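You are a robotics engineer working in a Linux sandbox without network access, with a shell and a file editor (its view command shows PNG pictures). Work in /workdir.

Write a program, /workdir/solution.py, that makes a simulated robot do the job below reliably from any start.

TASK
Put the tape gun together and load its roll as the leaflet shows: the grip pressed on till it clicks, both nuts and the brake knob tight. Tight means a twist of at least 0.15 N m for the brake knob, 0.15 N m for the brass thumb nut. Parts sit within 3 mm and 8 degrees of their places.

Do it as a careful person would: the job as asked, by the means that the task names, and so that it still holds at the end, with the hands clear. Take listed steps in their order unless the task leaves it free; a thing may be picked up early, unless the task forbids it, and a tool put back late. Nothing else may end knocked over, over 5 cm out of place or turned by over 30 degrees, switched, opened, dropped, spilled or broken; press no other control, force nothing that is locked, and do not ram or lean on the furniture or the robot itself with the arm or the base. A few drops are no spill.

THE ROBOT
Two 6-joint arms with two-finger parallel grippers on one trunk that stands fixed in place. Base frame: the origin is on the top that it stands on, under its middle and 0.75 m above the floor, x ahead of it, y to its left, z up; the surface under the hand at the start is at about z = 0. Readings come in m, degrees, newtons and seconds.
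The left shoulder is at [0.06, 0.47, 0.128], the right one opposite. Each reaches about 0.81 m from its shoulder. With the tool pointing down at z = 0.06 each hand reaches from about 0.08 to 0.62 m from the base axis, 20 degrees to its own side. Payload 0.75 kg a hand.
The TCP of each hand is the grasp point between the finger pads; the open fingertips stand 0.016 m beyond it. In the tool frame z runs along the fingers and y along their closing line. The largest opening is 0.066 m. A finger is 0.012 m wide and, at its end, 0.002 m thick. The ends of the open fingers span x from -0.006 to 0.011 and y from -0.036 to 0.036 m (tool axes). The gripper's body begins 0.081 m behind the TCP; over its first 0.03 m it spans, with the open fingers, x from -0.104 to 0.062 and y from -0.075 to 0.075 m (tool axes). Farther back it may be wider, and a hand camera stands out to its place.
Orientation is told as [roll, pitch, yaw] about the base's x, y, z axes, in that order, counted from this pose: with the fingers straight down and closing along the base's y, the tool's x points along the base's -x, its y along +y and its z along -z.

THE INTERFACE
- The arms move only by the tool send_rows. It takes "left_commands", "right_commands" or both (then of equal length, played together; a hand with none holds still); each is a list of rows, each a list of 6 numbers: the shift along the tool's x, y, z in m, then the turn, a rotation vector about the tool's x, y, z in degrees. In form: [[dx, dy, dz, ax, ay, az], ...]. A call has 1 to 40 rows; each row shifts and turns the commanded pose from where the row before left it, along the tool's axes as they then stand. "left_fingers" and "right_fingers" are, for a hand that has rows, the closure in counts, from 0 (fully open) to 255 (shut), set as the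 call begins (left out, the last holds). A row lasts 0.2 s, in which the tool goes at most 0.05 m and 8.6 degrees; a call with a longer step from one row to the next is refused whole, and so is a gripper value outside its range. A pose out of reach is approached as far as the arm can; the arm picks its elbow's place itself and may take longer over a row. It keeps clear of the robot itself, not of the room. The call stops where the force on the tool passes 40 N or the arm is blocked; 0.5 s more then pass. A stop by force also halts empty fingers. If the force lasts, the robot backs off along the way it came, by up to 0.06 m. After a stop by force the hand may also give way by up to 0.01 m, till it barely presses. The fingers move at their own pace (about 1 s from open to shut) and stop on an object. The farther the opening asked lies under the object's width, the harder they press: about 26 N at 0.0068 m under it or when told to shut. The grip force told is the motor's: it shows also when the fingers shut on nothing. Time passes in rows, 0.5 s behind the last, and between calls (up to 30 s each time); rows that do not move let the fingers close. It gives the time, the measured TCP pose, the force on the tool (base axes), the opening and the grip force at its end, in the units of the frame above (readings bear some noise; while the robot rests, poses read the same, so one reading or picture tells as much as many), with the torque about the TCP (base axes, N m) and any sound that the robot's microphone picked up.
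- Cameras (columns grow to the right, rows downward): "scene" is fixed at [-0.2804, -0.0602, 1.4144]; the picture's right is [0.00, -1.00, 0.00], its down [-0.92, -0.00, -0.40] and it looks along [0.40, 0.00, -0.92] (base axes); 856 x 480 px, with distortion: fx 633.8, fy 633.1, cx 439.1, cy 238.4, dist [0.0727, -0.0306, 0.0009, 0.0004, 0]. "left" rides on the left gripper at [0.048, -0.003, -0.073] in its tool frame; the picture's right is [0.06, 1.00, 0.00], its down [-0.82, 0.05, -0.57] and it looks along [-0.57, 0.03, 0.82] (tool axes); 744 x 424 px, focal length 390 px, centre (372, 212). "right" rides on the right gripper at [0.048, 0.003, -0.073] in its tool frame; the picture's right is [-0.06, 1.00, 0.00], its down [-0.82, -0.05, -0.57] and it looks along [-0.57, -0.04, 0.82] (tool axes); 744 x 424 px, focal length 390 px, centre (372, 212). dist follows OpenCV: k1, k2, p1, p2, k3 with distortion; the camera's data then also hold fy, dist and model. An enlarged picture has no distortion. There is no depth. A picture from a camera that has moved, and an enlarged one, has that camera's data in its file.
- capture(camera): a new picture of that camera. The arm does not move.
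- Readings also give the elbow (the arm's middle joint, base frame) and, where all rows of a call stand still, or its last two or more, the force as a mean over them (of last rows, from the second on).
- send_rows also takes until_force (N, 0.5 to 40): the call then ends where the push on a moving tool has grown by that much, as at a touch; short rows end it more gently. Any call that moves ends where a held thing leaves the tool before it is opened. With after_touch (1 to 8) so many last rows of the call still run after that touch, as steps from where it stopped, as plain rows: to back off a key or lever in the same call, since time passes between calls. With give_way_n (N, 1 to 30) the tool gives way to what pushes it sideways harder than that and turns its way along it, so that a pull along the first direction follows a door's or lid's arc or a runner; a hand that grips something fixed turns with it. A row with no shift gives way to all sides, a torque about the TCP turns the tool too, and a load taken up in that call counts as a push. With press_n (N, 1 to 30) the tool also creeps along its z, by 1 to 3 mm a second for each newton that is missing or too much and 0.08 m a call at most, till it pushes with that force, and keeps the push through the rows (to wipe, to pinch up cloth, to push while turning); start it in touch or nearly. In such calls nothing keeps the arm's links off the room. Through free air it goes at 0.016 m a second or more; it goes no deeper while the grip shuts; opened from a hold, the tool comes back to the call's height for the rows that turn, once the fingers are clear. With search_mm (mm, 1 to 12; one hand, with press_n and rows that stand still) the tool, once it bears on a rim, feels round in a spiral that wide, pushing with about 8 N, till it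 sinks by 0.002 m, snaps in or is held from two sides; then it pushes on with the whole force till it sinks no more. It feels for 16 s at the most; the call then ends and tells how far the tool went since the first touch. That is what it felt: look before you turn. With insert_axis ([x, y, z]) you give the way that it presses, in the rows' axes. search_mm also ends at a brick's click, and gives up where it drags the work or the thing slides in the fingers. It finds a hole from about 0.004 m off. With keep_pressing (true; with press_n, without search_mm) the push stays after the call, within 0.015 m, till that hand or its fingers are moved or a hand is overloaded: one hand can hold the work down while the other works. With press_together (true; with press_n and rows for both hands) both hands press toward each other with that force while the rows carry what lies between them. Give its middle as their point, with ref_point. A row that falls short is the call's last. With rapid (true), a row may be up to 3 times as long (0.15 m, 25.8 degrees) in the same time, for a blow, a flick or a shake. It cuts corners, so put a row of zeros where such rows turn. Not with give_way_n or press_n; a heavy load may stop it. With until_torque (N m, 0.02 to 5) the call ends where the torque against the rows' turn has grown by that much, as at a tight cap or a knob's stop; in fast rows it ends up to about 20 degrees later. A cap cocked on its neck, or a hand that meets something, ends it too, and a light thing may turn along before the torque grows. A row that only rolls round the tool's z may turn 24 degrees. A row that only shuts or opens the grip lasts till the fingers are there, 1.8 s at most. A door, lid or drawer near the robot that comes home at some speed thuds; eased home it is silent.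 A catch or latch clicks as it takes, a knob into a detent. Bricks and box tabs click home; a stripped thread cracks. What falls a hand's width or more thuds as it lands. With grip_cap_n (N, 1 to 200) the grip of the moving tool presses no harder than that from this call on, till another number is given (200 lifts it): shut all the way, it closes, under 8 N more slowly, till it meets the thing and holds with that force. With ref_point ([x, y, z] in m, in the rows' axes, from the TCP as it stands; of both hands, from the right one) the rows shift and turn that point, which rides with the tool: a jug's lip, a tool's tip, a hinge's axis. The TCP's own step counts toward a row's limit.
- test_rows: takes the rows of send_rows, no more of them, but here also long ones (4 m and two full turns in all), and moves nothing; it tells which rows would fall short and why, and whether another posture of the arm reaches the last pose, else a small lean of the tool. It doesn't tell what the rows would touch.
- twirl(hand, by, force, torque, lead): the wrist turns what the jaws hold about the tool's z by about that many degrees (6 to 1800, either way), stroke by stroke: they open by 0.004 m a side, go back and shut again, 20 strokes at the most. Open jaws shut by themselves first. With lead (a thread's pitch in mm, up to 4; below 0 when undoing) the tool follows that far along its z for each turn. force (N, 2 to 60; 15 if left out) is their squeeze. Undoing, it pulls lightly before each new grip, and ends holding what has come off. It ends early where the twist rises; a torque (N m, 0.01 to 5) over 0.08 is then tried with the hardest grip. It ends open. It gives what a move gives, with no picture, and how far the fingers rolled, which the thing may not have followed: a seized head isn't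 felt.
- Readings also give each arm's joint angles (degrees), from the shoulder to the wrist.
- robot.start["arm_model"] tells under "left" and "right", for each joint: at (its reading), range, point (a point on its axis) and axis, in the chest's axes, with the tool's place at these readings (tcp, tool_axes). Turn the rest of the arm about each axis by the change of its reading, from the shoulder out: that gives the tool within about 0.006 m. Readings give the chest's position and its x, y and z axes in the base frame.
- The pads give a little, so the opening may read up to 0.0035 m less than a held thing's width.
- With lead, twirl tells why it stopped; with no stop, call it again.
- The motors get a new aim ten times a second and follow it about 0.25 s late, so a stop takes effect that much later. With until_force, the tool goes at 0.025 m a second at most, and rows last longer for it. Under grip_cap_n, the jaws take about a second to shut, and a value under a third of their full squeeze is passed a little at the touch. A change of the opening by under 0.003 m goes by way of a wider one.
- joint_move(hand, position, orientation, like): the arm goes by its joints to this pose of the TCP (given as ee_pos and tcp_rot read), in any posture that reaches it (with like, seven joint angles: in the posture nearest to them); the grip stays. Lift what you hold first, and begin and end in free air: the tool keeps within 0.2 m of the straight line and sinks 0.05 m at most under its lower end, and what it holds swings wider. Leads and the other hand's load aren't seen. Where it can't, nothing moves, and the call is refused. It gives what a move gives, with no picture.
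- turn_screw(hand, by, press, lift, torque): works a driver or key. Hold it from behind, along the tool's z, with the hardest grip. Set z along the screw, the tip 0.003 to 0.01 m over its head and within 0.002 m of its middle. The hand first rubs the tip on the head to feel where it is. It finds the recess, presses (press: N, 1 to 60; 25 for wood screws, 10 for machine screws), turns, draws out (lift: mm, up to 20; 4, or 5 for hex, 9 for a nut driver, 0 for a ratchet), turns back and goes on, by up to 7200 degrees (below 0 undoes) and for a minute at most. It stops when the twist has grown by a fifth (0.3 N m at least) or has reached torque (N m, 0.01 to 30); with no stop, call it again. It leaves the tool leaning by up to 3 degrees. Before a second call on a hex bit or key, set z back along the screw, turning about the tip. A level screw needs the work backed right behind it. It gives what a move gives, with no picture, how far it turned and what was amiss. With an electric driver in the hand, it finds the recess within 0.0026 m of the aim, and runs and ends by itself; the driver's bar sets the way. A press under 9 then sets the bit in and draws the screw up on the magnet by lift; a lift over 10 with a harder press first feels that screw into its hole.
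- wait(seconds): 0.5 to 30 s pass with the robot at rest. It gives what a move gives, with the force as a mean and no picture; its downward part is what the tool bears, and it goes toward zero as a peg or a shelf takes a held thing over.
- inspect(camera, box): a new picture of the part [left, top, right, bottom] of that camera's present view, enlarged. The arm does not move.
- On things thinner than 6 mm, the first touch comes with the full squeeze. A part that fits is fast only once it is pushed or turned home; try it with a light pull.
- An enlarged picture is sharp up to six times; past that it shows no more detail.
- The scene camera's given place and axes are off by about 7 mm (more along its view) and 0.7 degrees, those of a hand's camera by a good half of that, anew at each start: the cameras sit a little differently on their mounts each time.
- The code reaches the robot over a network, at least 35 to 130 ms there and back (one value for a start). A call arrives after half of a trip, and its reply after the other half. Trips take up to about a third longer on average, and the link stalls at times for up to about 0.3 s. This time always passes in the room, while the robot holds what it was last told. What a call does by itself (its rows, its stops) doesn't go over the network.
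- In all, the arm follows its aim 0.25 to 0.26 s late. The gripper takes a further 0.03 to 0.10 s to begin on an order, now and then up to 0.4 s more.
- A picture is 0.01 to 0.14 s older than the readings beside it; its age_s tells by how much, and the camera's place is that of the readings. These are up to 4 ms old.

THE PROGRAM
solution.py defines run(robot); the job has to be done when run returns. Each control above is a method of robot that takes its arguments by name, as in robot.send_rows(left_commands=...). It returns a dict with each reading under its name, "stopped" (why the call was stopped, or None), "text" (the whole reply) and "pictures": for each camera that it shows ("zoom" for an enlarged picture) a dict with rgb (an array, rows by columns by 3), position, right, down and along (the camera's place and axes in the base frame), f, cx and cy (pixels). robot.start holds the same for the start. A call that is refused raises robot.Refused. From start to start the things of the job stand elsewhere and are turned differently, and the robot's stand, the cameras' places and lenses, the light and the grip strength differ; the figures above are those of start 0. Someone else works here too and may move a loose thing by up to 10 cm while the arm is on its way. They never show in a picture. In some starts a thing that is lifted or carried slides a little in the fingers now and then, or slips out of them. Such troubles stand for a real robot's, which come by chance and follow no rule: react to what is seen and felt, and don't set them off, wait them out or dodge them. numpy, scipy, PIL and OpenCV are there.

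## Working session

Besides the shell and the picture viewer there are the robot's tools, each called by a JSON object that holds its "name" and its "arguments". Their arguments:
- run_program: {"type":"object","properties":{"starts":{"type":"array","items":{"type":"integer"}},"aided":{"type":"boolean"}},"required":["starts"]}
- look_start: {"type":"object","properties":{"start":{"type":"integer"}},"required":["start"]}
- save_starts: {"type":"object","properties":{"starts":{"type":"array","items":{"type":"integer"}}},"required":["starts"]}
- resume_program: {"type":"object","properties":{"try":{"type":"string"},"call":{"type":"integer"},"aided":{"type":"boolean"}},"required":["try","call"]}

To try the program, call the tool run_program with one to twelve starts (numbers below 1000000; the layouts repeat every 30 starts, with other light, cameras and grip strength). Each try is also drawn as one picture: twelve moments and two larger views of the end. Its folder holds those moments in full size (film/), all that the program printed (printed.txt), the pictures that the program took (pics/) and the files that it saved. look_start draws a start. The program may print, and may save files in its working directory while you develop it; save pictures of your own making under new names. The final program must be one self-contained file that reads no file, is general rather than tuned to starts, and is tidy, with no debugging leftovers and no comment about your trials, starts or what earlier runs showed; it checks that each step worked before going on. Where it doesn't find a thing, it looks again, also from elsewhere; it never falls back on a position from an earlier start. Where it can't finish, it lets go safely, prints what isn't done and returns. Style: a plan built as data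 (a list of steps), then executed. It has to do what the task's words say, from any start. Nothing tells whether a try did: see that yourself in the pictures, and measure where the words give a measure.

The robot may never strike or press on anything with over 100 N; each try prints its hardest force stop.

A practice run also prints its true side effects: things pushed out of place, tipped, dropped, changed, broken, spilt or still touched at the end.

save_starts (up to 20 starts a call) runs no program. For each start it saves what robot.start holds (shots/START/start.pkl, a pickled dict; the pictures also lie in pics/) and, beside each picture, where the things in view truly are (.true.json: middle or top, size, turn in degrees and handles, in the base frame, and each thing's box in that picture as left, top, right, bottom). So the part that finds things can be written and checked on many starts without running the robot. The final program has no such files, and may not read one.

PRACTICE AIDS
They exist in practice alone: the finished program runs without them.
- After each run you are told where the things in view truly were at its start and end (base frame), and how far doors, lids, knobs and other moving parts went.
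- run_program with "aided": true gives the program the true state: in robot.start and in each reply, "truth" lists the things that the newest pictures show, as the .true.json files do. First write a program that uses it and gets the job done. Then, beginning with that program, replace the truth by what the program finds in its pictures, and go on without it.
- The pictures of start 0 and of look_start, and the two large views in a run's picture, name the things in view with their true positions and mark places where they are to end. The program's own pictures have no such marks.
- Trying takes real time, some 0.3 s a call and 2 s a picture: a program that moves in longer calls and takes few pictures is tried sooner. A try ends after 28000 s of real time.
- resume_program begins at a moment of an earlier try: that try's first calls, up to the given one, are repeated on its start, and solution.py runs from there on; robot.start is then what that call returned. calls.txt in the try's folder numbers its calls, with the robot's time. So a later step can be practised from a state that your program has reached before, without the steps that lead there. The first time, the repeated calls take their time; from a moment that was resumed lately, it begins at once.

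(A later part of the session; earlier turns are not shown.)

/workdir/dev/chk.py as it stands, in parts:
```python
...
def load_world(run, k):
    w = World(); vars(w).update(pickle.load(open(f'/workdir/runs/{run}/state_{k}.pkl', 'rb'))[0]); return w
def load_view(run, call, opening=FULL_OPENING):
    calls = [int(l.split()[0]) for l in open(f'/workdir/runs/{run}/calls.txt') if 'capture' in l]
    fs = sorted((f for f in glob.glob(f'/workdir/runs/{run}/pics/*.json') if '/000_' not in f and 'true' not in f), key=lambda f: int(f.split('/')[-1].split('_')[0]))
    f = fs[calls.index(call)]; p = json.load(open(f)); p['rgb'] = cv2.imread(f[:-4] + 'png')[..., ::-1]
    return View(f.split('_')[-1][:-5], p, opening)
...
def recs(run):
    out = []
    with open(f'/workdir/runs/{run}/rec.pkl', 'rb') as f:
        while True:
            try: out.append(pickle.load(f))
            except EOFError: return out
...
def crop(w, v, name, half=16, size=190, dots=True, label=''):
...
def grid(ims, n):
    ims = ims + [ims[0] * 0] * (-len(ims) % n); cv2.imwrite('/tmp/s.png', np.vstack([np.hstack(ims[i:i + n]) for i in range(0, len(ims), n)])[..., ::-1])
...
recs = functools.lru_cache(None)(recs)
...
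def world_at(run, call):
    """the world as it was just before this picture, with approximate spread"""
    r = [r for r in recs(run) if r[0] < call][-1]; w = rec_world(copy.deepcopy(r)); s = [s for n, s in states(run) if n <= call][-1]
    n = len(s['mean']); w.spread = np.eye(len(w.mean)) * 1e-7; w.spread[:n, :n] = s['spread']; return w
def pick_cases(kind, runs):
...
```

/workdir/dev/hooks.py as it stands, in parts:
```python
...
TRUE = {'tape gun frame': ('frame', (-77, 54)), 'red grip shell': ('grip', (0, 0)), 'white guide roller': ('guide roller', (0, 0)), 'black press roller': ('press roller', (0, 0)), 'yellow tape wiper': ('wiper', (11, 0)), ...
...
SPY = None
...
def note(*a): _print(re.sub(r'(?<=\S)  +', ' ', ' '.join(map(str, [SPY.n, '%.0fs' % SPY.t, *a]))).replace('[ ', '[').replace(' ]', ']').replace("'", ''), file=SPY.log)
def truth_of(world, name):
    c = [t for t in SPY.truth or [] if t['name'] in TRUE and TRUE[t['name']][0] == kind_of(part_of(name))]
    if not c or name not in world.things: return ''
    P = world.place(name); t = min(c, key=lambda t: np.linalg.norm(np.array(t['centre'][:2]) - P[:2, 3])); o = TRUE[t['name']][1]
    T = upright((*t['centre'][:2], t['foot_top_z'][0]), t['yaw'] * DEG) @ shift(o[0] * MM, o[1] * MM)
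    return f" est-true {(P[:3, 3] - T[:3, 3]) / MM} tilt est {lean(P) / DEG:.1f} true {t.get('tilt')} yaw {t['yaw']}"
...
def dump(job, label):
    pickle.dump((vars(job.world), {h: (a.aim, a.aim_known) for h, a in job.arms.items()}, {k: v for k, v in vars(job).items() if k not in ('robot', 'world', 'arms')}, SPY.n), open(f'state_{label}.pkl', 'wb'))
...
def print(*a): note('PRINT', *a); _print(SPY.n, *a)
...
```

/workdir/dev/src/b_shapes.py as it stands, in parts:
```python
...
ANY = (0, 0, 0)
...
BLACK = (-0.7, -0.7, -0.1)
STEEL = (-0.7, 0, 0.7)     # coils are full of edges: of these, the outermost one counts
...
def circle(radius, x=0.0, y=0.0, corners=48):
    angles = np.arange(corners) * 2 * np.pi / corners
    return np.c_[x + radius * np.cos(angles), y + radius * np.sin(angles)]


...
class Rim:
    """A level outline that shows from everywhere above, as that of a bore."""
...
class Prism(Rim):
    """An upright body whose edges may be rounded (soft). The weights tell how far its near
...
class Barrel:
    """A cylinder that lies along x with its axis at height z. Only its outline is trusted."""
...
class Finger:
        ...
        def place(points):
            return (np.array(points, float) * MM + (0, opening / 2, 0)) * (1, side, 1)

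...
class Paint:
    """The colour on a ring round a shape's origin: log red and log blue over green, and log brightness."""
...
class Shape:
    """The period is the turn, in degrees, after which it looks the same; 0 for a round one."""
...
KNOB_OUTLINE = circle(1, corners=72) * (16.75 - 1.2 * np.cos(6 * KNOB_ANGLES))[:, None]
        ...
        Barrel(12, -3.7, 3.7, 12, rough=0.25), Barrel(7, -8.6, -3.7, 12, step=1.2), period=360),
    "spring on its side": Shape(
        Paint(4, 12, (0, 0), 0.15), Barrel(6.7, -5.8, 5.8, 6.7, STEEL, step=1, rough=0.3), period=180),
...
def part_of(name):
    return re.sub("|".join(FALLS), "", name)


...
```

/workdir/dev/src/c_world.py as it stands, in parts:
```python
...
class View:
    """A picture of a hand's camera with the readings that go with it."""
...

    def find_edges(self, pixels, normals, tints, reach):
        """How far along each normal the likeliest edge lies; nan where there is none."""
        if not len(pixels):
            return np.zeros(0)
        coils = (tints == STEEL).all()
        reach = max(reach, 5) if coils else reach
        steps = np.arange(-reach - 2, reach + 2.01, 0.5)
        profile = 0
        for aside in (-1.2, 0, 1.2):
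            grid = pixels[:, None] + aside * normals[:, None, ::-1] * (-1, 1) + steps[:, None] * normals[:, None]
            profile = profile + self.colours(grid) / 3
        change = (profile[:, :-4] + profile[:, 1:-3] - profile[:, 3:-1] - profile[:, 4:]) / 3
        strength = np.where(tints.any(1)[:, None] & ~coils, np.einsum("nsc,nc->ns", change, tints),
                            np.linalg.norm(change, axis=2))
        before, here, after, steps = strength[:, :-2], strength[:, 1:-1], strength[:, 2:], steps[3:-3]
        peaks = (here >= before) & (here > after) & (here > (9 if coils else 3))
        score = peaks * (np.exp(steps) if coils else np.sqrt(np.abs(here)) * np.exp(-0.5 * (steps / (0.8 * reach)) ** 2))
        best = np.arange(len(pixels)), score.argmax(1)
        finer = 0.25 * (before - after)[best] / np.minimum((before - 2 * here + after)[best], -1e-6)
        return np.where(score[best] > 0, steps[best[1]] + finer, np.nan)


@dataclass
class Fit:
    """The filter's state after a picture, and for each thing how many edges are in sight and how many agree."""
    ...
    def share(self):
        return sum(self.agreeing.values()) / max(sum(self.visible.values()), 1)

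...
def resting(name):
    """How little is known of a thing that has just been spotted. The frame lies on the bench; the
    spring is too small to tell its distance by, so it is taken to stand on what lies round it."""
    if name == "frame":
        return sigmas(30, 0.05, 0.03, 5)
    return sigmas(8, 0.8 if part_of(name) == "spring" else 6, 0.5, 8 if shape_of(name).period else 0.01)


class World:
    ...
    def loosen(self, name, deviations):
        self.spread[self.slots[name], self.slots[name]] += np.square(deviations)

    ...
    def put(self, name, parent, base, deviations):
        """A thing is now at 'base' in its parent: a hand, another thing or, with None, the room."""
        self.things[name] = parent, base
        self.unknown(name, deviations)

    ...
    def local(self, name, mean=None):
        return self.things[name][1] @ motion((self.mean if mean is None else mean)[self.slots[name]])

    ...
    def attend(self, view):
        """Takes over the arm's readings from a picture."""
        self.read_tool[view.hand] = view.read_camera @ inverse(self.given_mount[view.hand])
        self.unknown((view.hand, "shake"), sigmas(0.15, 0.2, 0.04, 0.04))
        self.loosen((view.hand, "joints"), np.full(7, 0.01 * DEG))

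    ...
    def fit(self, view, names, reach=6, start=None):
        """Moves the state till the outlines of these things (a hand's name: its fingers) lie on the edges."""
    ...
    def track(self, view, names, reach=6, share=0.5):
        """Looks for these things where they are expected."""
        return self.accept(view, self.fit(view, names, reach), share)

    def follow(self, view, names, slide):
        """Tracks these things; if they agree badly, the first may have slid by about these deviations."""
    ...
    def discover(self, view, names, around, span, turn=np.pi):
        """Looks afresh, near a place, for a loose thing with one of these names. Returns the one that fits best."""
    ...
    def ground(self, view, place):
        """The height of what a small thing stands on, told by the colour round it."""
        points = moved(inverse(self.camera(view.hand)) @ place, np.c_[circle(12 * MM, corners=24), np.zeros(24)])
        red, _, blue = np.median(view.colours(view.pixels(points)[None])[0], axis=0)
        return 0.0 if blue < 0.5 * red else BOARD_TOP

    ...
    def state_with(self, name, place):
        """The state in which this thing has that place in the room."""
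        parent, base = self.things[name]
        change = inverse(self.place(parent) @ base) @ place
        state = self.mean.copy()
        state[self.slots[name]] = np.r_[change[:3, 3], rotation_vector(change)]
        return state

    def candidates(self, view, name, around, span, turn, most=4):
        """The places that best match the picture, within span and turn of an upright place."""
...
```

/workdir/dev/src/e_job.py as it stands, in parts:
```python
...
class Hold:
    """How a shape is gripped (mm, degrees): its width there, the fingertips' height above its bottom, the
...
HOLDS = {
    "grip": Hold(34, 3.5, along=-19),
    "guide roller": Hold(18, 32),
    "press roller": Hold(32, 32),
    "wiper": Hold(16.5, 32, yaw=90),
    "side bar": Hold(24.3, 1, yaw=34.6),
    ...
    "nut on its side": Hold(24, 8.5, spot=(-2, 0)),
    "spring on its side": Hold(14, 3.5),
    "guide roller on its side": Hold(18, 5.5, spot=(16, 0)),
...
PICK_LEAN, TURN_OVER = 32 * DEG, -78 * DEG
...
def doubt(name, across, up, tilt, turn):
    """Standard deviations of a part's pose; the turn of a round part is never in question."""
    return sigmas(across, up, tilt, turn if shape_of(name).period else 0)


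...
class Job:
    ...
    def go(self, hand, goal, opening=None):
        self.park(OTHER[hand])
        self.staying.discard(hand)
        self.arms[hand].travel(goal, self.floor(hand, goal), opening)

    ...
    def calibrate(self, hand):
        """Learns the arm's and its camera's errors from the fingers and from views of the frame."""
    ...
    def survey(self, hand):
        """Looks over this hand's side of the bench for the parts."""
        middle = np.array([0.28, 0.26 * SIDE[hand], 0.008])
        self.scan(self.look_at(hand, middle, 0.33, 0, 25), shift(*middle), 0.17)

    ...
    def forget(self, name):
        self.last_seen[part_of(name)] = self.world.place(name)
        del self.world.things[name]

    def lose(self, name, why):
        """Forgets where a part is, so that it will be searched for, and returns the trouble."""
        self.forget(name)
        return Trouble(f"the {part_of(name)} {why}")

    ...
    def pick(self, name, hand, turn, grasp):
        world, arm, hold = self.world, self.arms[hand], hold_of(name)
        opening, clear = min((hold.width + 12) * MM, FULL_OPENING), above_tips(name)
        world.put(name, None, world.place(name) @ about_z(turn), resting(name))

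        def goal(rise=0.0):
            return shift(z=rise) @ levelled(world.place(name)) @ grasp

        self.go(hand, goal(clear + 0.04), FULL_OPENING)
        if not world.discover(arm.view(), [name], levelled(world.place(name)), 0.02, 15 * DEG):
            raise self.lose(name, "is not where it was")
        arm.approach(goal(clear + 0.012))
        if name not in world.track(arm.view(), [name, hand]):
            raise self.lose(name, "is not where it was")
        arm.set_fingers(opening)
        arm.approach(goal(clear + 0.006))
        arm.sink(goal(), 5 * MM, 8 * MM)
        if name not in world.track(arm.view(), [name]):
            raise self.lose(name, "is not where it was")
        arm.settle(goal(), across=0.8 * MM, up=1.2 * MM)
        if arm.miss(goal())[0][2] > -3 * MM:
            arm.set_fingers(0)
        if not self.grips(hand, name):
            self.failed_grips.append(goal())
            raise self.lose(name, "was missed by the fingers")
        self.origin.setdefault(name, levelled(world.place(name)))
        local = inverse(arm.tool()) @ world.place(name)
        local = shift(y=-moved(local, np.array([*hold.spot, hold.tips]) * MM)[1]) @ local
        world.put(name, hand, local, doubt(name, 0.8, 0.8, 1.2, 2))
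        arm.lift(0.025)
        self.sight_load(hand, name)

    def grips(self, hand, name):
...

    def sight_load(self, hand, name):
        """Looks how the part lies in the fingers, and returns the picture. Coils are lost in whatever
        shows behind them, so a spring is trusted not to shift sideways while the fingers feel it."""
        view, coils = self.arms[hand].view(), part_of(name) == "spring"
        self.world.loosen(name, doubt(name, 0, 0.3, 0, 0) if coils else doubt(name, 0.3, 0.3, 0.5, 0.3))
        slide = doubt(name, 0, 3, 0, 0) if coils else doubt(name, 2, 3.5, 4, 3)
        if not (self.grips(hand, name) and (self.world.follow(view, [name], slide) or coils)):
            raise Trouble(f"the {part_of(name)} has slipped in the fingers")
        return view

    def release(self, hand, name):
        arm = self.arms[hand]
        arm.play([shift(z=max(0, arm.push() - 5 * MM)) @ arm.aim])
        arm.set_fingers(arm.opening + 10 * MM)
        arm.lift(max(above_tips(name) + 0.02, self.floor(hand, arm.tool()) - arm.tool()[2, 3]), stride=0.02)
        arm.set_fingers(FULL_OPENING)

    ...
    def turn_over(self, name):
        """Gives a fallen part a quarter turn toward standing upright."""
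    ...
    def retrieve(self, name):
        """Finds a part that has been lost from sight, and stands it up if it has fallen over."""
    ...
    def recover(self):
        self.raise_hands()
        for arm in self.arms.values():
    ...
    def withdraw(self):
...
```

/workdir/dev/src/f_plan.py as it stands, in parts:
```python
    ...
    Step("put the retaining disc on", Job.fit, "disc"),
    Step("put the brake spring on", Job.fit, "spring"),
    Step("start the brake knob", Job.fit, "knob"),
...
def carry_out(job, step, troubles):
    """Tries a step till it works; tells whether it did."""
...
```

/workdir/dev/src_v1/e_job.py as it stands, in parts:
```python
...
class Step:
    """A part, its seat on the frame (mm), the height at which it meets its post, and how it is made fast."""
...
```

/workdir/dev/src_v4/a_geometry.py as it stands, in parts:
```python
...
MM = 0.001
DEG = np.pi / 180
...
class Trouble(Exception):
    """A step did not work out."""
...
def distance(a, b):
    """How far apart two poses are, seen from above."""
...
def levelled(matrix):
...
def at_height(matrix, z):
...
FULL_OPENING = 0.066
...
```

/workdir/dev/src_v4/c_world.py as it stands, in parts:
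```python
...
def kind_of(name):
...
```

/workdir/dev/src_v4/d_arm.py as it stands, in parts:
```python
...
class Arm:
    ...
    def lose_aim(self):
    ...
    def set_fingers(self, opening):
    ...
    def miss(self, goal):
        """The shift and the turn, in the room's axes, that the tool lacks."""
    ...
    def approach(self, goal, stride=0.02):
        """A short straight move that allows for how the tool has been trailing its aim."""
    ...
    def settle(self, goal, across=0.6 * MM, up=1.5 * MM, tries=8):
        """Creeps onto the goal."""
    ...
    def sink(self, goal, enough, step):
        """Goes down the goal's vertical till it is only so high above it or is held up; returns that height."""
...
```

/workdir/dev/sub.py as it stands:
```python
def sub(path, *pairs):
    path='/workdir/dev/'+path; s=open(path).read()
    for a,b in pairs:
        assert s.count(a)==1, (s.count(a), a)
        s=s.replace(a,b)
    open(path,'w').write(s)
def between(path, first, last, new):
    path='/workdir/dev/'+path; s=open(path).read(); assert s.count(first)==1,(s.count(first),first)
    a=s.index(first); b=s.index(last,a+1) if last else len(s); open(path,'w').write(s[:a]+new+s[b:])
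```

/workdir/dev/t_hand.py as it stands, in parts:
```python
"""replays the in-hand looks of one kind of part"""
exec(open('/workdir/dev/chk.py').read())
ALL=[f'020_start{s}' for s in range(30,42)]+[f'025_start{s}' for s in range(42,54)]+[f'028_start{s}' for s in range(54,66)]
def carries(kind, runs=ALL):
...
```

```bash
cd /workdir; cat > /tmp/e3.py <<'EOF'
exec(open('/workdir/dev/sub.py').read())
between('src/e_job.py', '    def sight_load(self, hand, name):', '    def release(self', '''    def sight_load(self, hand, name):
        """Looks how the part lies in the fingers, and returns the picture. Coils blend with what shows
        behind them, so after the first look a spring is watched only for sliding down."""
        world, view, held = self.world, self.arms[hand].view(), self.grips(hand, name)
        if held and part_of(name) == "spring":
            world.follow(view, [name], doubt(name, 0, 3, 0, 0))
            world.put(name, hand, world.local(name), doubt(name, 0, 0.5, 0, 0))
            return view
        world.loosen(name, doubt(name, 0.3, 0.3, 0.5, 0.3))
        if not (held and world.follow(view, [name], doubt(name, 2, 3.5, 4, 3))):
            raise Trouble(f"the {part_of(name)} has slipped in the fingers")
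        return view

''')
EOF
python3 /tmp/e3.py; python3 dev/t_hand.py spring 020,025,028; python3 dev/t_hand.py nut 025,028; python3 - <<'EOF'
exec(open('/workdir/dev/chk.py').read())
ims=[]
for run,call,name,around,old in pick_cases('spring',[f'028_start{s}' for s in (60,61,63,64)]):
    w=world_at(run,call); v=load_view(run,call); w.attend(v); w.things.pop(name,None)
    t=[t for r in recs(run) if r[0]>=call for t in r[5] if t['name']=='brake spring'][0]
    ok=w.discover(v,[name],around,.02)
    if not ok: w.put(name,None,around,resting(name)); print(run,call,around[:3,3],t['centre'],t['foot_top_z'],t.get('tilt'),'ground',w.ground(v,around), len(w.candidates(v,name,around,.02,0)))
    if not ok or old=='False': ims.append(crop(w,v,name,half=25,size=300,label=f'{run[-2:]}:{call} {ok}'))
grid(ims,4)
EOF
```

```text
30 980 ok [1 1 1 1 1 1 1 1 1 1] sh 0.0 x [-0.9  0.   0.  -0.  -0.  -0.  -0.  -0.  -0.   0. ] z [ 0.3  0.   0.1 -0.3 -0.3 -0.4 -0.4 -0.3 -0.4  0. ] tilt 0.5
30 1077 ok [1 1 1 1 1 1 1 1 1 1] sh 0.0 x [-1.4 -0.  -0.  -0.  -0.  -0.  -0.  -0.  -0.   0. ] z [-0.5 -2.5 -2.5 -2.5 -2.6 -2.5 -2.5 -2.6 -2.5  0. ] tilt 0.3
33 922 ok [1 1 1] sh 0.63 x [0.8 0.  0. ] z [0.1 1.3 2.7] tilt 0.3
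40 918 ok [1] sh 0.91 x [3.2] z [-0.3] tilt 0.9
41 867 ok [1 1 1] sh 0.79 x [-1.4 -0.  -0. ] z [ 0.  -2.5 -2.1] tilt 0.3
54 919 ok [1] sh 0.9 x [1.6] z [-0.4] tilt 0.7
55 918 ok [1 1 1] sh 0.55 x [-1. -0.  0.] z [-0.6 -1.7  0. ] tilt 0.3
61 1003 ok [1] sh 0.9 x [1.2] z [-1.1] tilt 0.8
61 1095 ok [1 1] sh 0.54 x [0.3 0. ] z [-2.1  0. ] tilt 0.3
64 934 ok [1] sh 0.9 x [2.] z [-0.3] tilt 0.5
65 793 ok [1] sh 0.93 x [1.7] z [-0.2] tilt 0.4
65 826 ok [1 1 1 1] sh 0.68 x [-0.5 -0.  -0.   0. ] z [-1.3 -1.8 -2.2 -2.5] tilt 0.6
37 carries 106 looks; failed 0 share pct [0.   0.46 0.64 0.82]
49 352 ok [1 1 1] sh 0.84 x [-1.5 -1.6 -1.6] z [-1.6 -1.8 -1.8] tilt 4.7
57 522 ok [1 1 1] sh 0.58 x [ 0.7  0.2 -0.3] z [-1.3 -1.3 -1.6] tilt 5.5
57 582 ok [1 1 1] sh 0.69 x [-2.8 -2.9 -2.8] z [0.5 0.4 0.4] tilt 17.5
57 634 ok [0] sh 0.27 x [0.] z [0.] tilt 0.0
59 310 ok [0] sh 0.35 x [0.] z [0.] tilt 0.0
59 427 ok [1 1] sh 0.67 x [-1.4 -1.1] z [-0.   1.1] tilt 1.6
62 679 ok [1 1 1] sh 0.74 x [-0.9 -1.2 -1.3] z [-0.4 -0.3 -0.3] tilt 16.6
62 734 ok [1 1 1] sh 0.71 x [-0.6 -1.4 -1.7] z [-3.  -2.4 -2.1] tilt 12.9
62 792 ok [1 1 1] sh 0.72 x [-1.7 -1.9 -1.9] z [-1.1 -1.1 -1.2] tilt 17.8
62 847 ok [1 1 1] sh 0.72 x [-2.8 -3.  -2.9] z [-1.6 -1.6 -1.7] tilt 18.7
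58 carries 139 looks; failed 2 share pct [0.27 0.71 0.87 0.93]
028_start60 866 [ 0.2  -0.33  0.01] [0.192, -0.33, 0.014] [0.008, 0.02] 0 ground 0.008 1
028_start61 976 [ 0.21 -0.34  0.01] [0.192, -0.343, 0.014] [0.008, 0.02] 0 ground 0.008 1
028_start63 817 [ 0.2  -0.34  0.01] [0.194, -0.335, 0.014] [0.008, 0.02] 0 ground 0.008 1
028_start64 904 [ 0.2  -0.33  0.01] [0.196, -0.33, 0.014] [0.008, 0.02] 0 ground 0.008 1
```

View /tmp/s.png

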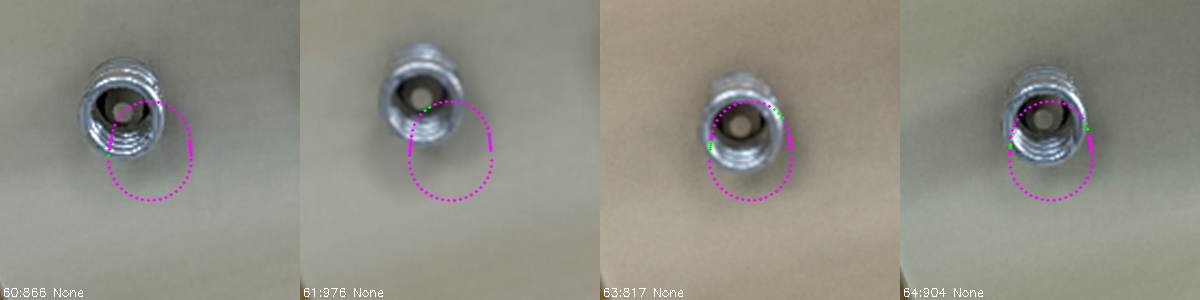

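```bash
cd /workdir; cat > /tmp/g.py <<'EOF'
exec(open('/workdir/dev/chk.py').read())
ims=[]; ims2=[]
for run,call,name,around,old in pick_cases('spring',[f'028_start{s}' for s in (60,61,63,64)]):
    if call not in (866,976,817,904): continue
    w=world_at(run,call); v=load_view(run,call); w.attend(v); w.things.pop(name,None)
    for P in w.candidates(v,name,around,.02,0):
        w.put(name,None,P,resting(name)); ims.append(crop(w,v,name,half=13,size=350,label=f'{run[-2:]}:{call} cand'))
        w.put(name,None,at_height(P,w.ground(v,P)),resting(name)); f=w.fit(v,[name],8,w.state_with(name,P)); w.mean=f.mean;  ims2.append(crop(w,v,name,half=13,size=350,label=f'{f.share():.2f} {w.place(name)[2,3]/MM:.1f}'))
grid(ims+ims2,len(ims))
EOF
python3 /tmp/g.py
```

```text
(no output)
```

View /tmp/s.png

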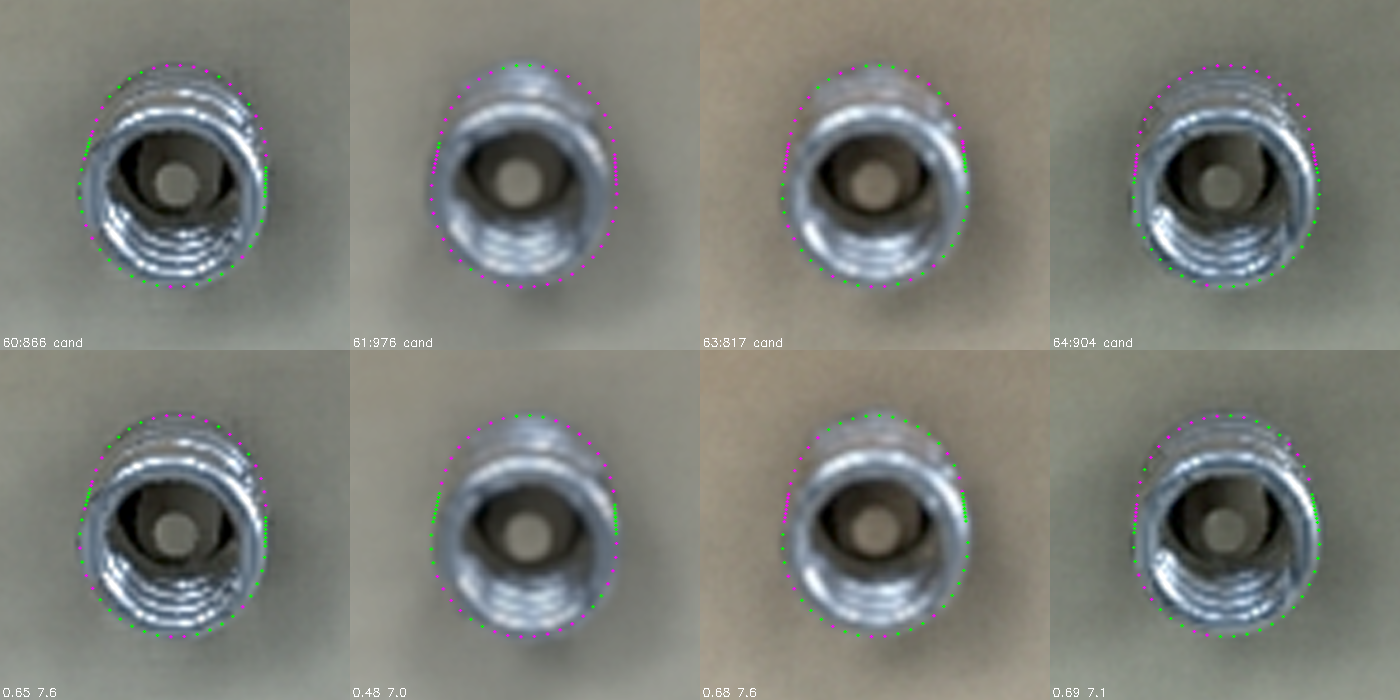

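```bash
cd /workdir; cat > /tmp/g.py <<'EOF'
exec(open('/workdir/dev/chk.py').read())
import inspect,textwrap
src=open('/workdir/dev/src/c_world.py').read(); a=src.index('    def find_edges'); b=src.index('@dataclass\nclass Fit')
base=textwrap.dedent(src[a:b])
cases=[]
for run,call,name,around,old in pick_cases('spring',[r for r in sorted(os.listdir('/workdir/runs')) if r[:3] in '020,025,028']):
    w=world_at(run,call); v=load_view(run,call); w.attend(v); w.things.pop(name,None)
    c=w.candidates(v,name,around,.02,0)
    if c: cases.append((run,call,w,v,c[0]))
print(len(cases))
for thr,chroma,soft in ((9,0,1),(6,0,1),(4.5,0,1),(9,3,1),(7,2,1),(9,3,2),(12,4,1),(12,6,1),(9,6,2)):
    code=base.replace('(9 if coils',f'({thr} if coils').replace('np.linalg.norm(change, axis=2))',f'np.linalg.norm(change, axis=2)) + coils * {chroma} * np.maximum(change @ STEEL, 0)').replace('np.exp(steps) if',f'np.exp(steps/{soft}) * here if' if soft>1 else 'np.exp(steps) if')
    exec(code); View.find_edges=find_edges; res=[]
    for run,call,w,v,P in cases:
        w=copy.deepcopy(w); g=w.ground(v,P); w.put('spring',None,at_height(P,g),resting('spring')); f=w.fit(v,['spring'],8,w.state_with('spring',P)); res.append((f.share(),(w.place('spring',f.mean)[2,3]-g)/MM,distance(w.place('spring',f.mean),P)/MM))
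    res=np.array(res); print(thr,chroma,soft,np.sort(res[:,0])[[0,1,2,3,4,8,len(res)//2]],'z %.2f sd %.2f'%(res[:,1].mean(),res[:,1].std()))
EOF
python3 /tmp/g.py
```

```text
43
9 0 1 [0.48 0.65 0.68 0.69 0.71 0.81 0.9 ] z -0.30 sd 0.36
6 0 1 [0.7  0.73 0.77 0.8  0.81 0.83 0.89] z -0.04 sd 0.34
4.5 0 1 [0.57 0.61 0.61 0.63 0.67 0.73 0.82] z 0.13 sd 0.38
9 3 1 [0.66 0.69 0.7  0.73 0.77 0.82 0.87] z -0.13 sd 0.31
7 2 1 [0.6  0.64 0.68 0.71 0.76 0.8  0.84] z -0.05 sd 0.26
9 3 2 [0.64 0.69 0.71 0.72 0.72 0.74 0.84] z -0.19 sd 0.35
12 4 1 [0.68 0.79 0.79 0.81 0.83 0.84 0.89] z -0.22 sd 0.37
12 6 1 [0.63 0.63 0.69 0.7  0.7  0.78 0.83] z -0.22 sd 0.48
9 6 2 [0.63 0.65 0.69 0.7  0.72 0.73 0.8 ] z -0.15 sd 0.49
```

```bash
cd /workdir; cat > /tmp/e3.py <<'EOF'
exec(open('/workdir/dev/sub.py').read())
sub('src/c_world.py',('(9 if coils else 3)','(6.5 if coils else 3)'))
between('src/e_job.py', '        self.go(hand, goal(clear + 0.04), FULL_OPENING)', '        self.origin.setdefault', '''        def require(condition, why="is not where it was"):
            if not condition:
                self.failed_grips.append(goal())
                raise self.lose(name, why)

        self.go(hand, goal(clear + 0.04), FULL_OPENING)
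        require(world.discover(arm.view(), [name], levelled(world.place(name)), 0.02, 15 * DEG))
        arm.approach(goal(clear + 0.012))
        require(name in world.track(arm.view(), [name, hand]))
        arm.set_fingers(opening)
        arm.approach(goal(clear + 0.006))
        arm.sink(goal(), 5 * MM, 8 * MM)
        require(world.track(arm.view(), [name]))
        arm.settle(goal(), across=0.8 * MM, up=1.2 * MM)
        if arm.miss(goal())[0][2] > -3 * MM:
            arm.set_fingers(0)
        require(self.grips(hand, name), "was missed by the fingers")
''')
EOF
python3 /tmp/e3.py; sed -n 305,322p runs/028_start59/calls.txt | cut -c1-150; grep -n "STEP" runs/028_start59/log.txt | tail -2
cat > dev/x/flip1.py <<'EOF'

def attempt(job, action, subject):
    note('TEST', action.__name__, subject)
    ok = carry_out(job, Step(action.__name__, action, subject), (Trouble, robot_refused()))
    print(action.__name__, subject, ok, [(t['name'], t.get('tilt'), t['centre']) for t in SPY.truth or [] if t['name'] in TRUE and TRUE[t['name']][0] == kind_of(subject)])
def robot_refused(): return SPY.Refused
def custom(job):
    global TRIES
    TRIES = 3
    for a in job.arms.values(): a.lose_aim()
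    job.last_seen = {}; job.staying = set(); job.forget('first nut'); job.recover(); dump(job, 'a')
    attempt(job, Job.retrieve, 'first nut'); dump(job, 'b')
    old = HOLDS['spring']; HOLDS['spring'] = Hold(14, 3.5); attempt(job, Job.turn_over, 'spring'); HOLDS['spring'] = old; dump(job, 'c')
    attempt(job, Job.retrieve, 'spring'); dump(job, 'd')
    job.withdraw()
EOF
python3 dev/build.py dev 'RESUME="/workdir/runs/028_start59/state_9.pkl"' dev/x/flip1.py
```

```text
305 457.1 s send_rows
306 459.6 s send_rows
307 462.0 s send_rows
308 463.2 s send_rows
309 464.9 s send_rows
310 465.0 s capture
311 467.1 s send_rows
312 468.3 s send_rows
313 469.3 s send_rows
314 471.3 s send_rows
315 472.8 s send_rows
316 476.4 s send_rows
317 477.2 s joint_move
318 477.3 s capture
319 481.4 s send_rows
320 485.0 s send_rows
321 485.9 s joint_move
322 486.0 s capture
282:260 402s STEP 8 put the side bar on
323:292 440s STEP 9 start the first nut
1936 lines
```

{"name": "resume_program", "arguments": {"try": "028_start59", "call": 318, "aided": true}}

```text
start 59: the program ran to its end; ended at 574 s after 46 calls; force stops 0; side effects: none; picture: runs/029_start59/film.png
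truly, at the start (base frame, m): tape gun frame middle [0.249, -0.005, 0.048], turned -85.0 degrees; green brake washer middle [0.317, 0.197, 0.018], turned -103.0 degrees; orange roll hub middle [0.197, 0.234, 0.035], turned -103.0 degrees; brown tape roll middle [0.332, 0.322, 0.032], turned -103.0 degrees; white retaining disc middle [0.22, 0.363, 0.013], turned -103.0 degrees; brake spring middle [0.195, -0.341, 0.014], turned -89.0 degrees; black press roller middle [0.365, -0.189, 0.034], turned -89.0 degrees; white guide roller middle [0.366, -0.244, 0.034], turned -89.0 degrees; yellow tape wiper middle [0.359, -0.333, 0.034], turned -89.0 degrees; blue side bar middle [0.292, -0.21, 0.019], turned -89.0 degrees; brake knob middle [0.192, -0.288, 0.016], turned -89.0 degrees; brass thumb nut middle [0.192, -0.181, 0.015], turned -89.0 degrees; brass thumb nut middle [0.193, -0.231, 0.015], turned -89.0 degrees; red grip shell middle [0.253, -0.317, 0.016], turned -89.0 degrees; roller board middle [0.278, -0.265, 0.011], turned -89.0 degrees; tape gun leaflet middle [0.523, -0.245, 0.133], turned -89.0 degrees
truly, at the end (base frame, m): tape gun frame middle [0.248, -0.005, 0.048], turned -85.0 degrees; green brake washer middle [0.317, 0.197, 0.018], turned -103.0 degrees; orange roll hub middle [0.197, 0.234, 0.035], turned -103.0 degrees; brown tape roll middle [0.332, 0.322, 0.032], turned -103.0 degrees; white retaining disc middle [0.22, 0.363, 0.013], turned -103.0 degrees; brake spring middle [0.188, -0.344, 0.014], turned -90.0 degrees; black press roller middle [0.189, 0.027, 0.03], turned -9.0 degrees; brake knob middle [0.184, -0.3, 0.016], turned -88.0 degrees; brass thumb nut middle [0.188, -0.184, 0.015], turned -90.0 degrees; brass thumb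 nut middle [0.053, -0.197, 0.007], turned 128.0 degrees; red grip shell middle [0.312, -0.058, 0.024], turned -85.0 degrees; reel board middle [0.27, 0.285, 0.012], turned -103.0 degrees; packing tape roll middle [0.307, 0.511, 0.024], turned -98.0 degrees; roller board middle [0.273, -0.269, 0.011], turned -90.0 degrees; free end of the full spare tape roll middle [0.074, 0.689, 0.234], turned to 0.0 degrees (shut -10.0, open 178.0); small flat box lid middle [0.513, 0.43, 0.034], turned to -0.0 degrees (shut 0.0, open 170.0)
truly, parts that move: free end of the full spare tape roll turns from -10 (shut) to 178 (open) degrees: 0 at the start, 0 to 0 on the way, 0 at the end; small flat box lid turns from 0 (shut) to 170 (open) degrees: -0 at the start, -0 to -0 on the way, -0 at the end
338 retrieve first nut True [('brass thumb nut', 0, [0.188, -0.184, 0.015]), ('brass thumb nut', 0, [0.053, -0.197, 0.007])]
, name, ends)
                  ~~~~~~~~~~^^^^^^^^^^^^^^^^^^^^^^^^^^^^^^^^^^^^^
  File "solution.py", line 1478, in fetch
    cost, *way = self.best_grip(name, ends, rise, leaning)
                 ~~~~~~~~~~~~~~^^^^^^^^^^^^^^^^^^^^^^^^^^^
  File "solution.py", line 1376, in best_grip
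    starts = [levelled(self.world.place(name)) @ about_z(turn) for turn in symmetries(name)]
                       ~~~~~~~~~~~~~~~~^^^^^^
  File "solution.py", line 633, in place
    return self.place(self.parent(name), mean) @ self.local(name, mean)
                      ~~~~~~~~~~~^^^^^^
  File "solution.py", line 601, in parent
    return self.things[name][0]
           ~~~~~~~~~~~^^^^^^
KeyError: 'spring'
```

```bash
cd /workdir; cut -c1-210 runs/029_start59/log.txt | head -80; ls runs/029_start59/ov
```

```text
297 483s travel left [220. 360. 240.] yaw -0 floor 84 miss [-0.1 0.3 2.6]
299 485s travel right [203.5 17. 177.5] yaw 0 floor 101 miss [-0.4 -0.1 4.4]
300 485s track right fits 2 frame 0.99/126, grip 1.00/78, press roller 1.00/50, wiper 0.99/86, side bar 0.92/106
300 485s frame in None [304.5 77.4 0.] tiltxy [-0. 0.] yaw -84.8 est-true [9.4 1. 0.] tilt est 0.1 true 0 yaw -85.0
300 485s side bar in frame [39.6 -110.3 56.6] tiltxy [0.2 -0.5] yaw -0.2 est-true [8.7 0.9 -0.5] tilt est 0.6 true 0 yaw -85.0
300 485s TEST retrieve first nut
301 489s travel right [165.7 -224.7 190.7] yaw -0 floor 101 miss [-1.5 -3.3 5.8]
302 489s discover right first nut upside down True 0.90/79 [201.1 -267.4 10.4] est-true [8.1 1.6 2.4] tilt est 0.1 true 180 yaw 104.0
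302 489s discover right spring False [None] 
302 489s discover right knob True 0.97/66 [192.5 -298.9 8.7] est-true [8.5 1.1 0.7] tilt est 0.1 true 0 yaw -88.0
303 506s travel right [147.3 -265.8 74.8] yaw -0 floor 51 miss [-0.3 1.8 3.6]
304 506s discover right first nut upside down True 0.95/85 [200. -268.6 9.9] est-true [7. 0.4 1.9] tilt est 0.1 true 180 yaw 104.0
305 510s travel right [167.7 -225.1 76.6] yaw -50 floor 53 miss [1.3 3.2 2.9]
306 510s discover right first nut upside down True 0.94/83 [200.9 -268. 9.7] est-true [7.9 1. 1.7] tilt est 0.1 true 180 yaw 104.0
307 516s travel right [205.6 -259.8 74.7] yaw 60 floor 52 miss [1.9 1.9 2.4]
308 516s discover right first nut upside down True 0.87/61 [201.3 -268.7 9.8] est-true [8.3 0.3 1.8] tilt est 0.1 true 180 yaw 104.0
309 517s approach miss [-1.4 -3.1 -3.7] turn [-0. 0. 0.1] push 1.4 aside [0.5 -1.2] w 66.0 F [0. 1.6 1.8]
310 517s track right fits 1 first nut upside down 0.94/68, right 1.00/78
310 517s first nut upside down in None [201.3 -268.8 9.7] tiltxy [-0. 0.2] yaw 60.0 est-true [8.3 0.2 1.7] tilt est 0.2 true 180 yaw 104.0
311 519s fingers 36.0 -> 36.0 0.1
312 520s approach miss [-0.3 -0.8 -1.8] turn [-0.4 0.2 0.2] push 1.1 aside [0.9 -1.] w 36.0 F [-0.4 1.3 0.9]
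314 522s sink miss [-0.5 -0.2 -4.8] turn [0. -0. 0.1] push 0.2 aside [0.3 -1.4] w 36.0 F [0.3 -0.3 1.2]
315 522s track right fits 1 first nut upside down 0.90/64
315 522s first nut upside down in None [201.3 -268.8 9.9] tiltxy [-0.1 0.2] yaw 60.0 est-true [8.3 0.2 1.9] tilt est 0.2 true 180 yaw 104.0
320 533s settle miss [-0.3 -0.7 0.6] turn [0. -0.1 0.1] push -4.2 aside [1. 1.] w 36.0 F [0.8 1. -0.4]
321 534s fingers 0.0 -> 22.3 22.9
322 536s lift 25 z 65.9 push -10.5
323 536s track right fits 1 first nut upside down 0.98/60
323 536s first nut upside down in right [1.1 0. 18.2] tiltxy [30. 0.3] yaw 0.0 est-true [8.2 0.1 1.8] tilt est 2.1 true 178 yaw 104.0
324 541s travel right [73.9 -200.1 49.9] yaw 0 floor 49 miss [0.8 -0. 0.8]
325 542s approach miss [-0.2 -0.1 -0.9] turn [0.1 0.2 0.3] push 0.2 aside [0.6 -0.1] w 22.3 F [-0.1 0.9 0.2]
328 545s sink miss [-0.2 0.2 -1.9] turn [-0.1 0.4 -0.1] push 1.3 aside [0.1 -0.] w 22.3 F [-0.1 -1.2 8.4]
330 548s fingers 32.3 -> 32.4 0.1
331 549s lift 30 z 72.5 push -8.8
332 550s fingers 66.0 -> 66.0 0.0
333 556s travel right [51.6 -194.5 190.7] yaw -0 floor 53 miss [-0.8 -1. 7.]
334 556s discover right first nut True 1.00/70 [62.3 -195.9 -2.1] est-true [9.3 1.1 -2.1] tilt est 0.1 true 0 yaw 128.0
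334 556s discover right spring False [0.00/0] 
335 570s travel right [8.4 -194.3 75.1] yaw -0 floor 51 miss [-1.1 -0.3 -0.1]
336 570s discover right first nut True 1.00/73 [61.8 -196.7 0.7] est-true [8.8 0.3 0.7] tilt est 0.1 true 0 yaw 128.0
337 574s travel right [28.8 -161.5 76.] yaw -50 floor 52 miss [-0. 4.7 3.4]
338 574s discover right first nut True 1.00/72 [61.7 -196.1 0.5] est-true [8.7 0.9 0.5] tilt est 0.0 true 0 yaw 128.0
338 574s PRINT retrieve first nut True [(brass thumb nut, 0, [0.188, -0.184, 0.015]), (brass thumb nut, 0, [0.053, -0.197, 0.007])]
338 574s TEST turn_over spring
338 574s Traceback (most recent call last):
  File "solution.py", line 1910, in run
    if custom in globals(): return custom(job)
                                     ~~~~~~^^^^^
  File "solution.py", line 1933, in custom
    old = HOLDS[spring]; HOLDS[spring] = Hold(14, 3.5); attempt(job, Job.turn_over, spring); HOLDS[spring] = old; dump(job, c)
                                                            ~~~~~~~^^^^^^^^^^^^^^^^^^^^^^^^^^^^^^
  File "solution.py", line 1924, in attempt
    ok = carry_out(job, Step(action.__name__, action, subject), (Trouble, robot_refused()))
  File "solution.py", line 1791, in carry_out
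    step.action(job, step.subject)
    ~~~~~~~~~~~^^^^^^^^^^^^^^^^^^^
  File "solution.py", line 1496, in turn_over
    self.set_down(self.fetch(name, ends, 0, places, leaning=True), name, ends)
                  ~~~~~~~~~~^^^^^^^^^^^^^^^^^^^^^^^^^^^^^^^^^^^^^
  File "solution.py", line 1478, in fetch
    cost, *way = self.best_grip(name, ends, rise, leaning)
                 ~~~~~~~~~~~~~~^^^^^^^^^^^^^^^^^^^^^^^^^^^
  File "solution.py", line 1376, in best_grip
    starts = [levelled(self.world.place(name)) @ about_z(turn) for turn in symmetries(name)]
                       ~~~~~~~~~~~~~~~~^^^^^^
  File "solution.py", line 633, in place
    return self.place(self.parent(name), mean) @ self.local(name, mean)
                      ~~~~~~~~~~~^^^^^^
  File "solution.py", line 601, in parent
    return self.things[name][0]
           ~~~~~~~~~~~^^^^^^
KeyError: spring

0300_track.jpg
0302_find_firstnutupsidedown.jpg
0302_find_knob.jpg
0302_find_spring.jpg
0304_find_firstnutupsidedown.jpg
0306_find_firstnutupsidedown.jpg
0308_find_firstnutupsidedown.jpg
0310_track.jpg
0315_track.jpg
0323_track.jpg
0334_find_firstnut.jpg
0334_find_spring.jpg
0336_find_firstnut.jpg
0338_find_firstnut.jpg
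```

```bash
cd /workdir; grep -h "discover.*spring" runs/028_start*/log.txt | awk '$1<60 {print $1,$4,$6,$7}' | grep right | tr '\n' ';'; python3 - <<'EOF'
exec(open('/workdir/dev/chk.py').read())
last=None
for r in recs('028_start59'):
    t={t['name']:t for t in r[5]}
    if 'brake spring' in t and 'brake knob' in t:
        c=(t['brake spring']['centre'],t['brake knob']['centre'])
        if c!=last: print(r[0],c)
        last=c
EOF
ls runs/029_start59/pics | head -20; grep -c capture runs/029_start59/calls.txt; head -3 runs/029_start59/calls.txt;  cp runs/029_start59/ov/0302_find_spring.jpg /tmp/s.jpg
```

```text
19 right True 0.85/42;21 right False 0.00/0;17 right True 0.76/38;17 right False 1.00/8;19 right False 1.00/12;17 right False None;17 right True 0.98/49;19 right True 0.78/39;17 right True 0.93/46;17 right True 0.88/44;17 right True 0.88/44;17 right True 0.86/43;5 ([0.195, -0.341, 0.014], [0.192, -0.288, 0.016])
89 ([0.191, -0.342, 0.014], [0.189, -0.289, 0.016])
143 ([0.188, -0.344, 0.014], [0.186, -0.291, 0.016])
318 ([0.188, -0.344, 0.014], [0.184, -0.3, 0.016])
427 ([0.188, -0.344, 0.014], [0.183, -0.303, 0.016])
356_right.json
356_right.png
364_right.json
364_right.png
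366_right.json
366_right.png
369_right.json
369_right.png
371_right.json
371_right.png
373_right.json
373_right.png
375_right.json
375_right.png
380_right.json
380_right.png
389_right.json
389_right.png
400_right.json
400_right.png
72
1 3.6 s send_rows
2 4.5 s joint_move
3 7.3 s send_rows
```

View /workdir/runs/029_start59/ov/0302_find_spring.jpg

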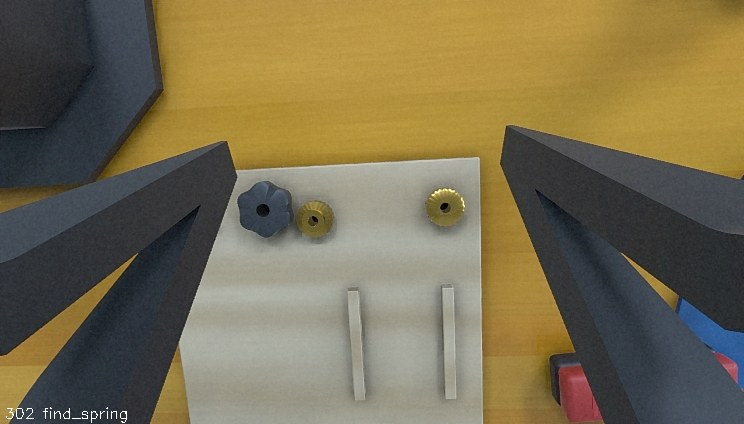

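```bash
cd /workdir; cat > /tmp/e3.py <<'EOF'
exec(open('/workdir/dev/sub.py').read())
sub('src/b_shapes.py',('''    "spring on its side": Shape(''','''    "knob upside down": Shape(
        Paint(11, 12, (-0.08, 0.11), -1.0),
        Prism(KNOB_OUTLINE[::-1, ::-1], 0.4, 11.6, BLACK, step=2, foot=0.5, flank=0),
        Prism(circle(8), 11.6, 16, step=2, crease=1, foot=0.5, far=0.5, flank=0), Rim(circle(4.3), 16, ANY, step=1),
        period=60),
    "knob on its side": Shape(
        Paint(4, 31, (-0.08, 0.11), -1.0),
        Barrel(16.9, -5.6, 5.6, 16, BLACK, rough=1), Barrel(8, -10, -5.6, 16, BLACK, step=1.2), period=360),
    "spring on its side": Shape('''))
sub('src/e_job.py',('''    "spring on its side": Hold''','''    "knob upside down": Hold(33, 3.5, spot=(-2, 0)),
    "knob on its side": Hold(34.5, 12, spot=(-2.5, 0)),
    "spring on its side": Hold'''))
EOF
python3 /tmp/e3.py
cat > dev/x/flip2.py <<'EOF'

def attempt(job, action, subject):
    note('TEST', action.__name__, subject)
    ok = carry_out(job, Step(action.__name__, action, subject), (Trouble, SPY.Refused))
    print(action.__name__, subject, ok, [(t.get('tilt'), t['centre']) for t in SPY.truth or [] if t['name'] in TRUE and TRUE[t['name']][0] == kind_of(subject)])
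def topple(job, name):
    global PICK_LEAN, TURN_OVER
    job.retrieve(name); old = HOLDS[kind_of(name)]; HOLDS[kind_of(name)] = TEST[name]; PICK_LEAN, TURN_OVER = 34 * DEG, -88 * DEG
    try: job.turn_over(name)
    finally: HOLDS[kind_of(name)] = old; PICK_LEAN, TURN_OVER = 32 * DEG, -78 * DEG
TEST = {'first nut': Hold(24, 6.5, spot=(-1.5, 0)), 'spring': Hold(14, 4), 'knob': Hold(34.5, 7.5, spot=(-2, 0)), 'guide roller': Hold(18, 30), 'press roller': Hold(32, 30)}
def custom(job):
    global TRIES
    TRIES = 2
    job.calibrate('right'); job.survey('right')
    for name in NAMES:
        dump(job, name[:2] + 'a'); attempt(job, topple, name); dump(job, name[:2] + 'b'); attempt(job, Job.retrieve, name)
    job.withdraw()
EOF
python3 dev/build.py dev 'NAMES=["first nut","spring","knob"]' dev/x/flip2.py
```

```text
1949 lines
```

{"name": "run_program", "arguments": {"starts": [54], "aided": true}}

```text
start 54: the program ran to its end; ended at 555 s after 275 calls; force stops 0; side effects: none; picture: runs/030_start54/film.png
truly, at the start (base frame, m): tape gun frame middle [0.297, 0.02, 0.048], turned -100.0 degrees; green brake washer middle [0.325, 0.208, 0.018], turned -93.0 degrees; orange roll hub middle [0.201, 0.224, 0.035], turned -93.0 degrees; brown tape roll middle [0.318, 0.334, 0.032], turned -93.0 degrees; white retaining disc middle [0.201, 0.354, 0.013], turned -93.0 degrees; brake spring middle [0.2, -0.336, 0.014], turned -91.0 degrees; black press roller middle [0.376, -0.189, 0.034], turned -91.0 degrees; white guide roller middle [0.374, -0.244, 0.034], turned -91.0 degrees; yellow tape wiper middle [0.365, -0.333, 0.034], turned -91.0 degrees; blue side bar middle [0.301, -0.207, 0.019], turned -91.0 degrees; brake knob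 middle [0.199, -0.282, 0.016], turned -91.0 degrees; brass thumb nut middle [0.203, -0.176, 0.015], turned -91.0 degrees; brass thumb nut middle [0.202, -0.226, 0.015], turned -91.0 degrees; red grip shell middle [0.259, -0.314, 0.016], turned -91.0 degrees; roller board middle [0.286, -0.262, 0.011], turned -91.0 degrees; gashed adapter box lid middle [0.586, 0.049, 0.048], turned to -0.0 degrees (shut 0.0, open 170.0)
truly, at the end (base frame, m): tape gun frame middle [0.297, 0.02, 0.048], turned -100.0 degrees; green brake washer middle [0.325, 0.208, 0.018], turned -93.0 degrees; orange roll hub middle [0.201, 0.224, 0.035], turned -93.0 degrees; brown tape roll middle [0.318, 0.334, 0.032], turned -93.0 degrees; white retaining disc middle [0.201, 0.354, 0.013], turned -93.0 degrees; brake spring middle [0.047, 0.201, 0.006], turned 103.0 degrees; black press roller middle [0.372, -0.191, 0.034], turned -91.0 degrees; white guide roller middle [0.371, -0.246, 0.034], turned -91.0 degrees; yellow tape wiper middle [0.36, -0.335, 0.034], turned -91.0 degrees; blue side bar middle [0.297, -0.209, 0.019], turned -91.0 degrees; brake knob middle [0.194, -0.283, 0.016], turned -91.0 degrees; brass thumb nut middle [0.199, -0.176, 0.015], turned -91.0 degrees; brass thumb nut middle [0.039, -0.199, 0.007], turned 138.0 degrees; red grip shell middle [0.255, -0.315, 0.016], turned -92.0 degrees; reel board middle [0.264, 0.286, 0.012], turned -93.0 degrees; roller board middle [0.282, -0.263, 0.011], turned -91.0 degrees
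truly, parts that move: gashed adapter box lid turns from 0 (shut) to 170 (open) degrees: -0 at the start, -0 to -0 on the way, -0 at the end; flat adapter box lid turns from 0 (shut) to 170 (open) degrees: -0 at the start, -0 to -0 on the way, -0 at the end; small flat box lid turns from 0 (shut) to 170 (open) degrees: -0 at the start, -0 to -0 on the way, -0 at the end
41 topple first nut True [(0, [0.201, -0.176, 0.015]), (2, [0.198, -0.228, 0.054])]
79 retrieve first nut True [(0, [0.201, -0.176, 0.015]), (0, [0.039, -0.199, 0.007])]
118 topple spring True [(2, [0.193, -0.336, 0.057])]
207 retrieve: the spring is nowhere to be seen
262 retrieve spring True [(0, [0.047, 0.201, 0.006])]
262 topple: no hand can take the knob from where it lies
272 topple: no hand can take the knob from where it lies
272 topple knob False [(0, [0.194, -0.283, 0.016])]
272 retrieve knob True [(0, [0.194, -0.283, 0.016])]
```

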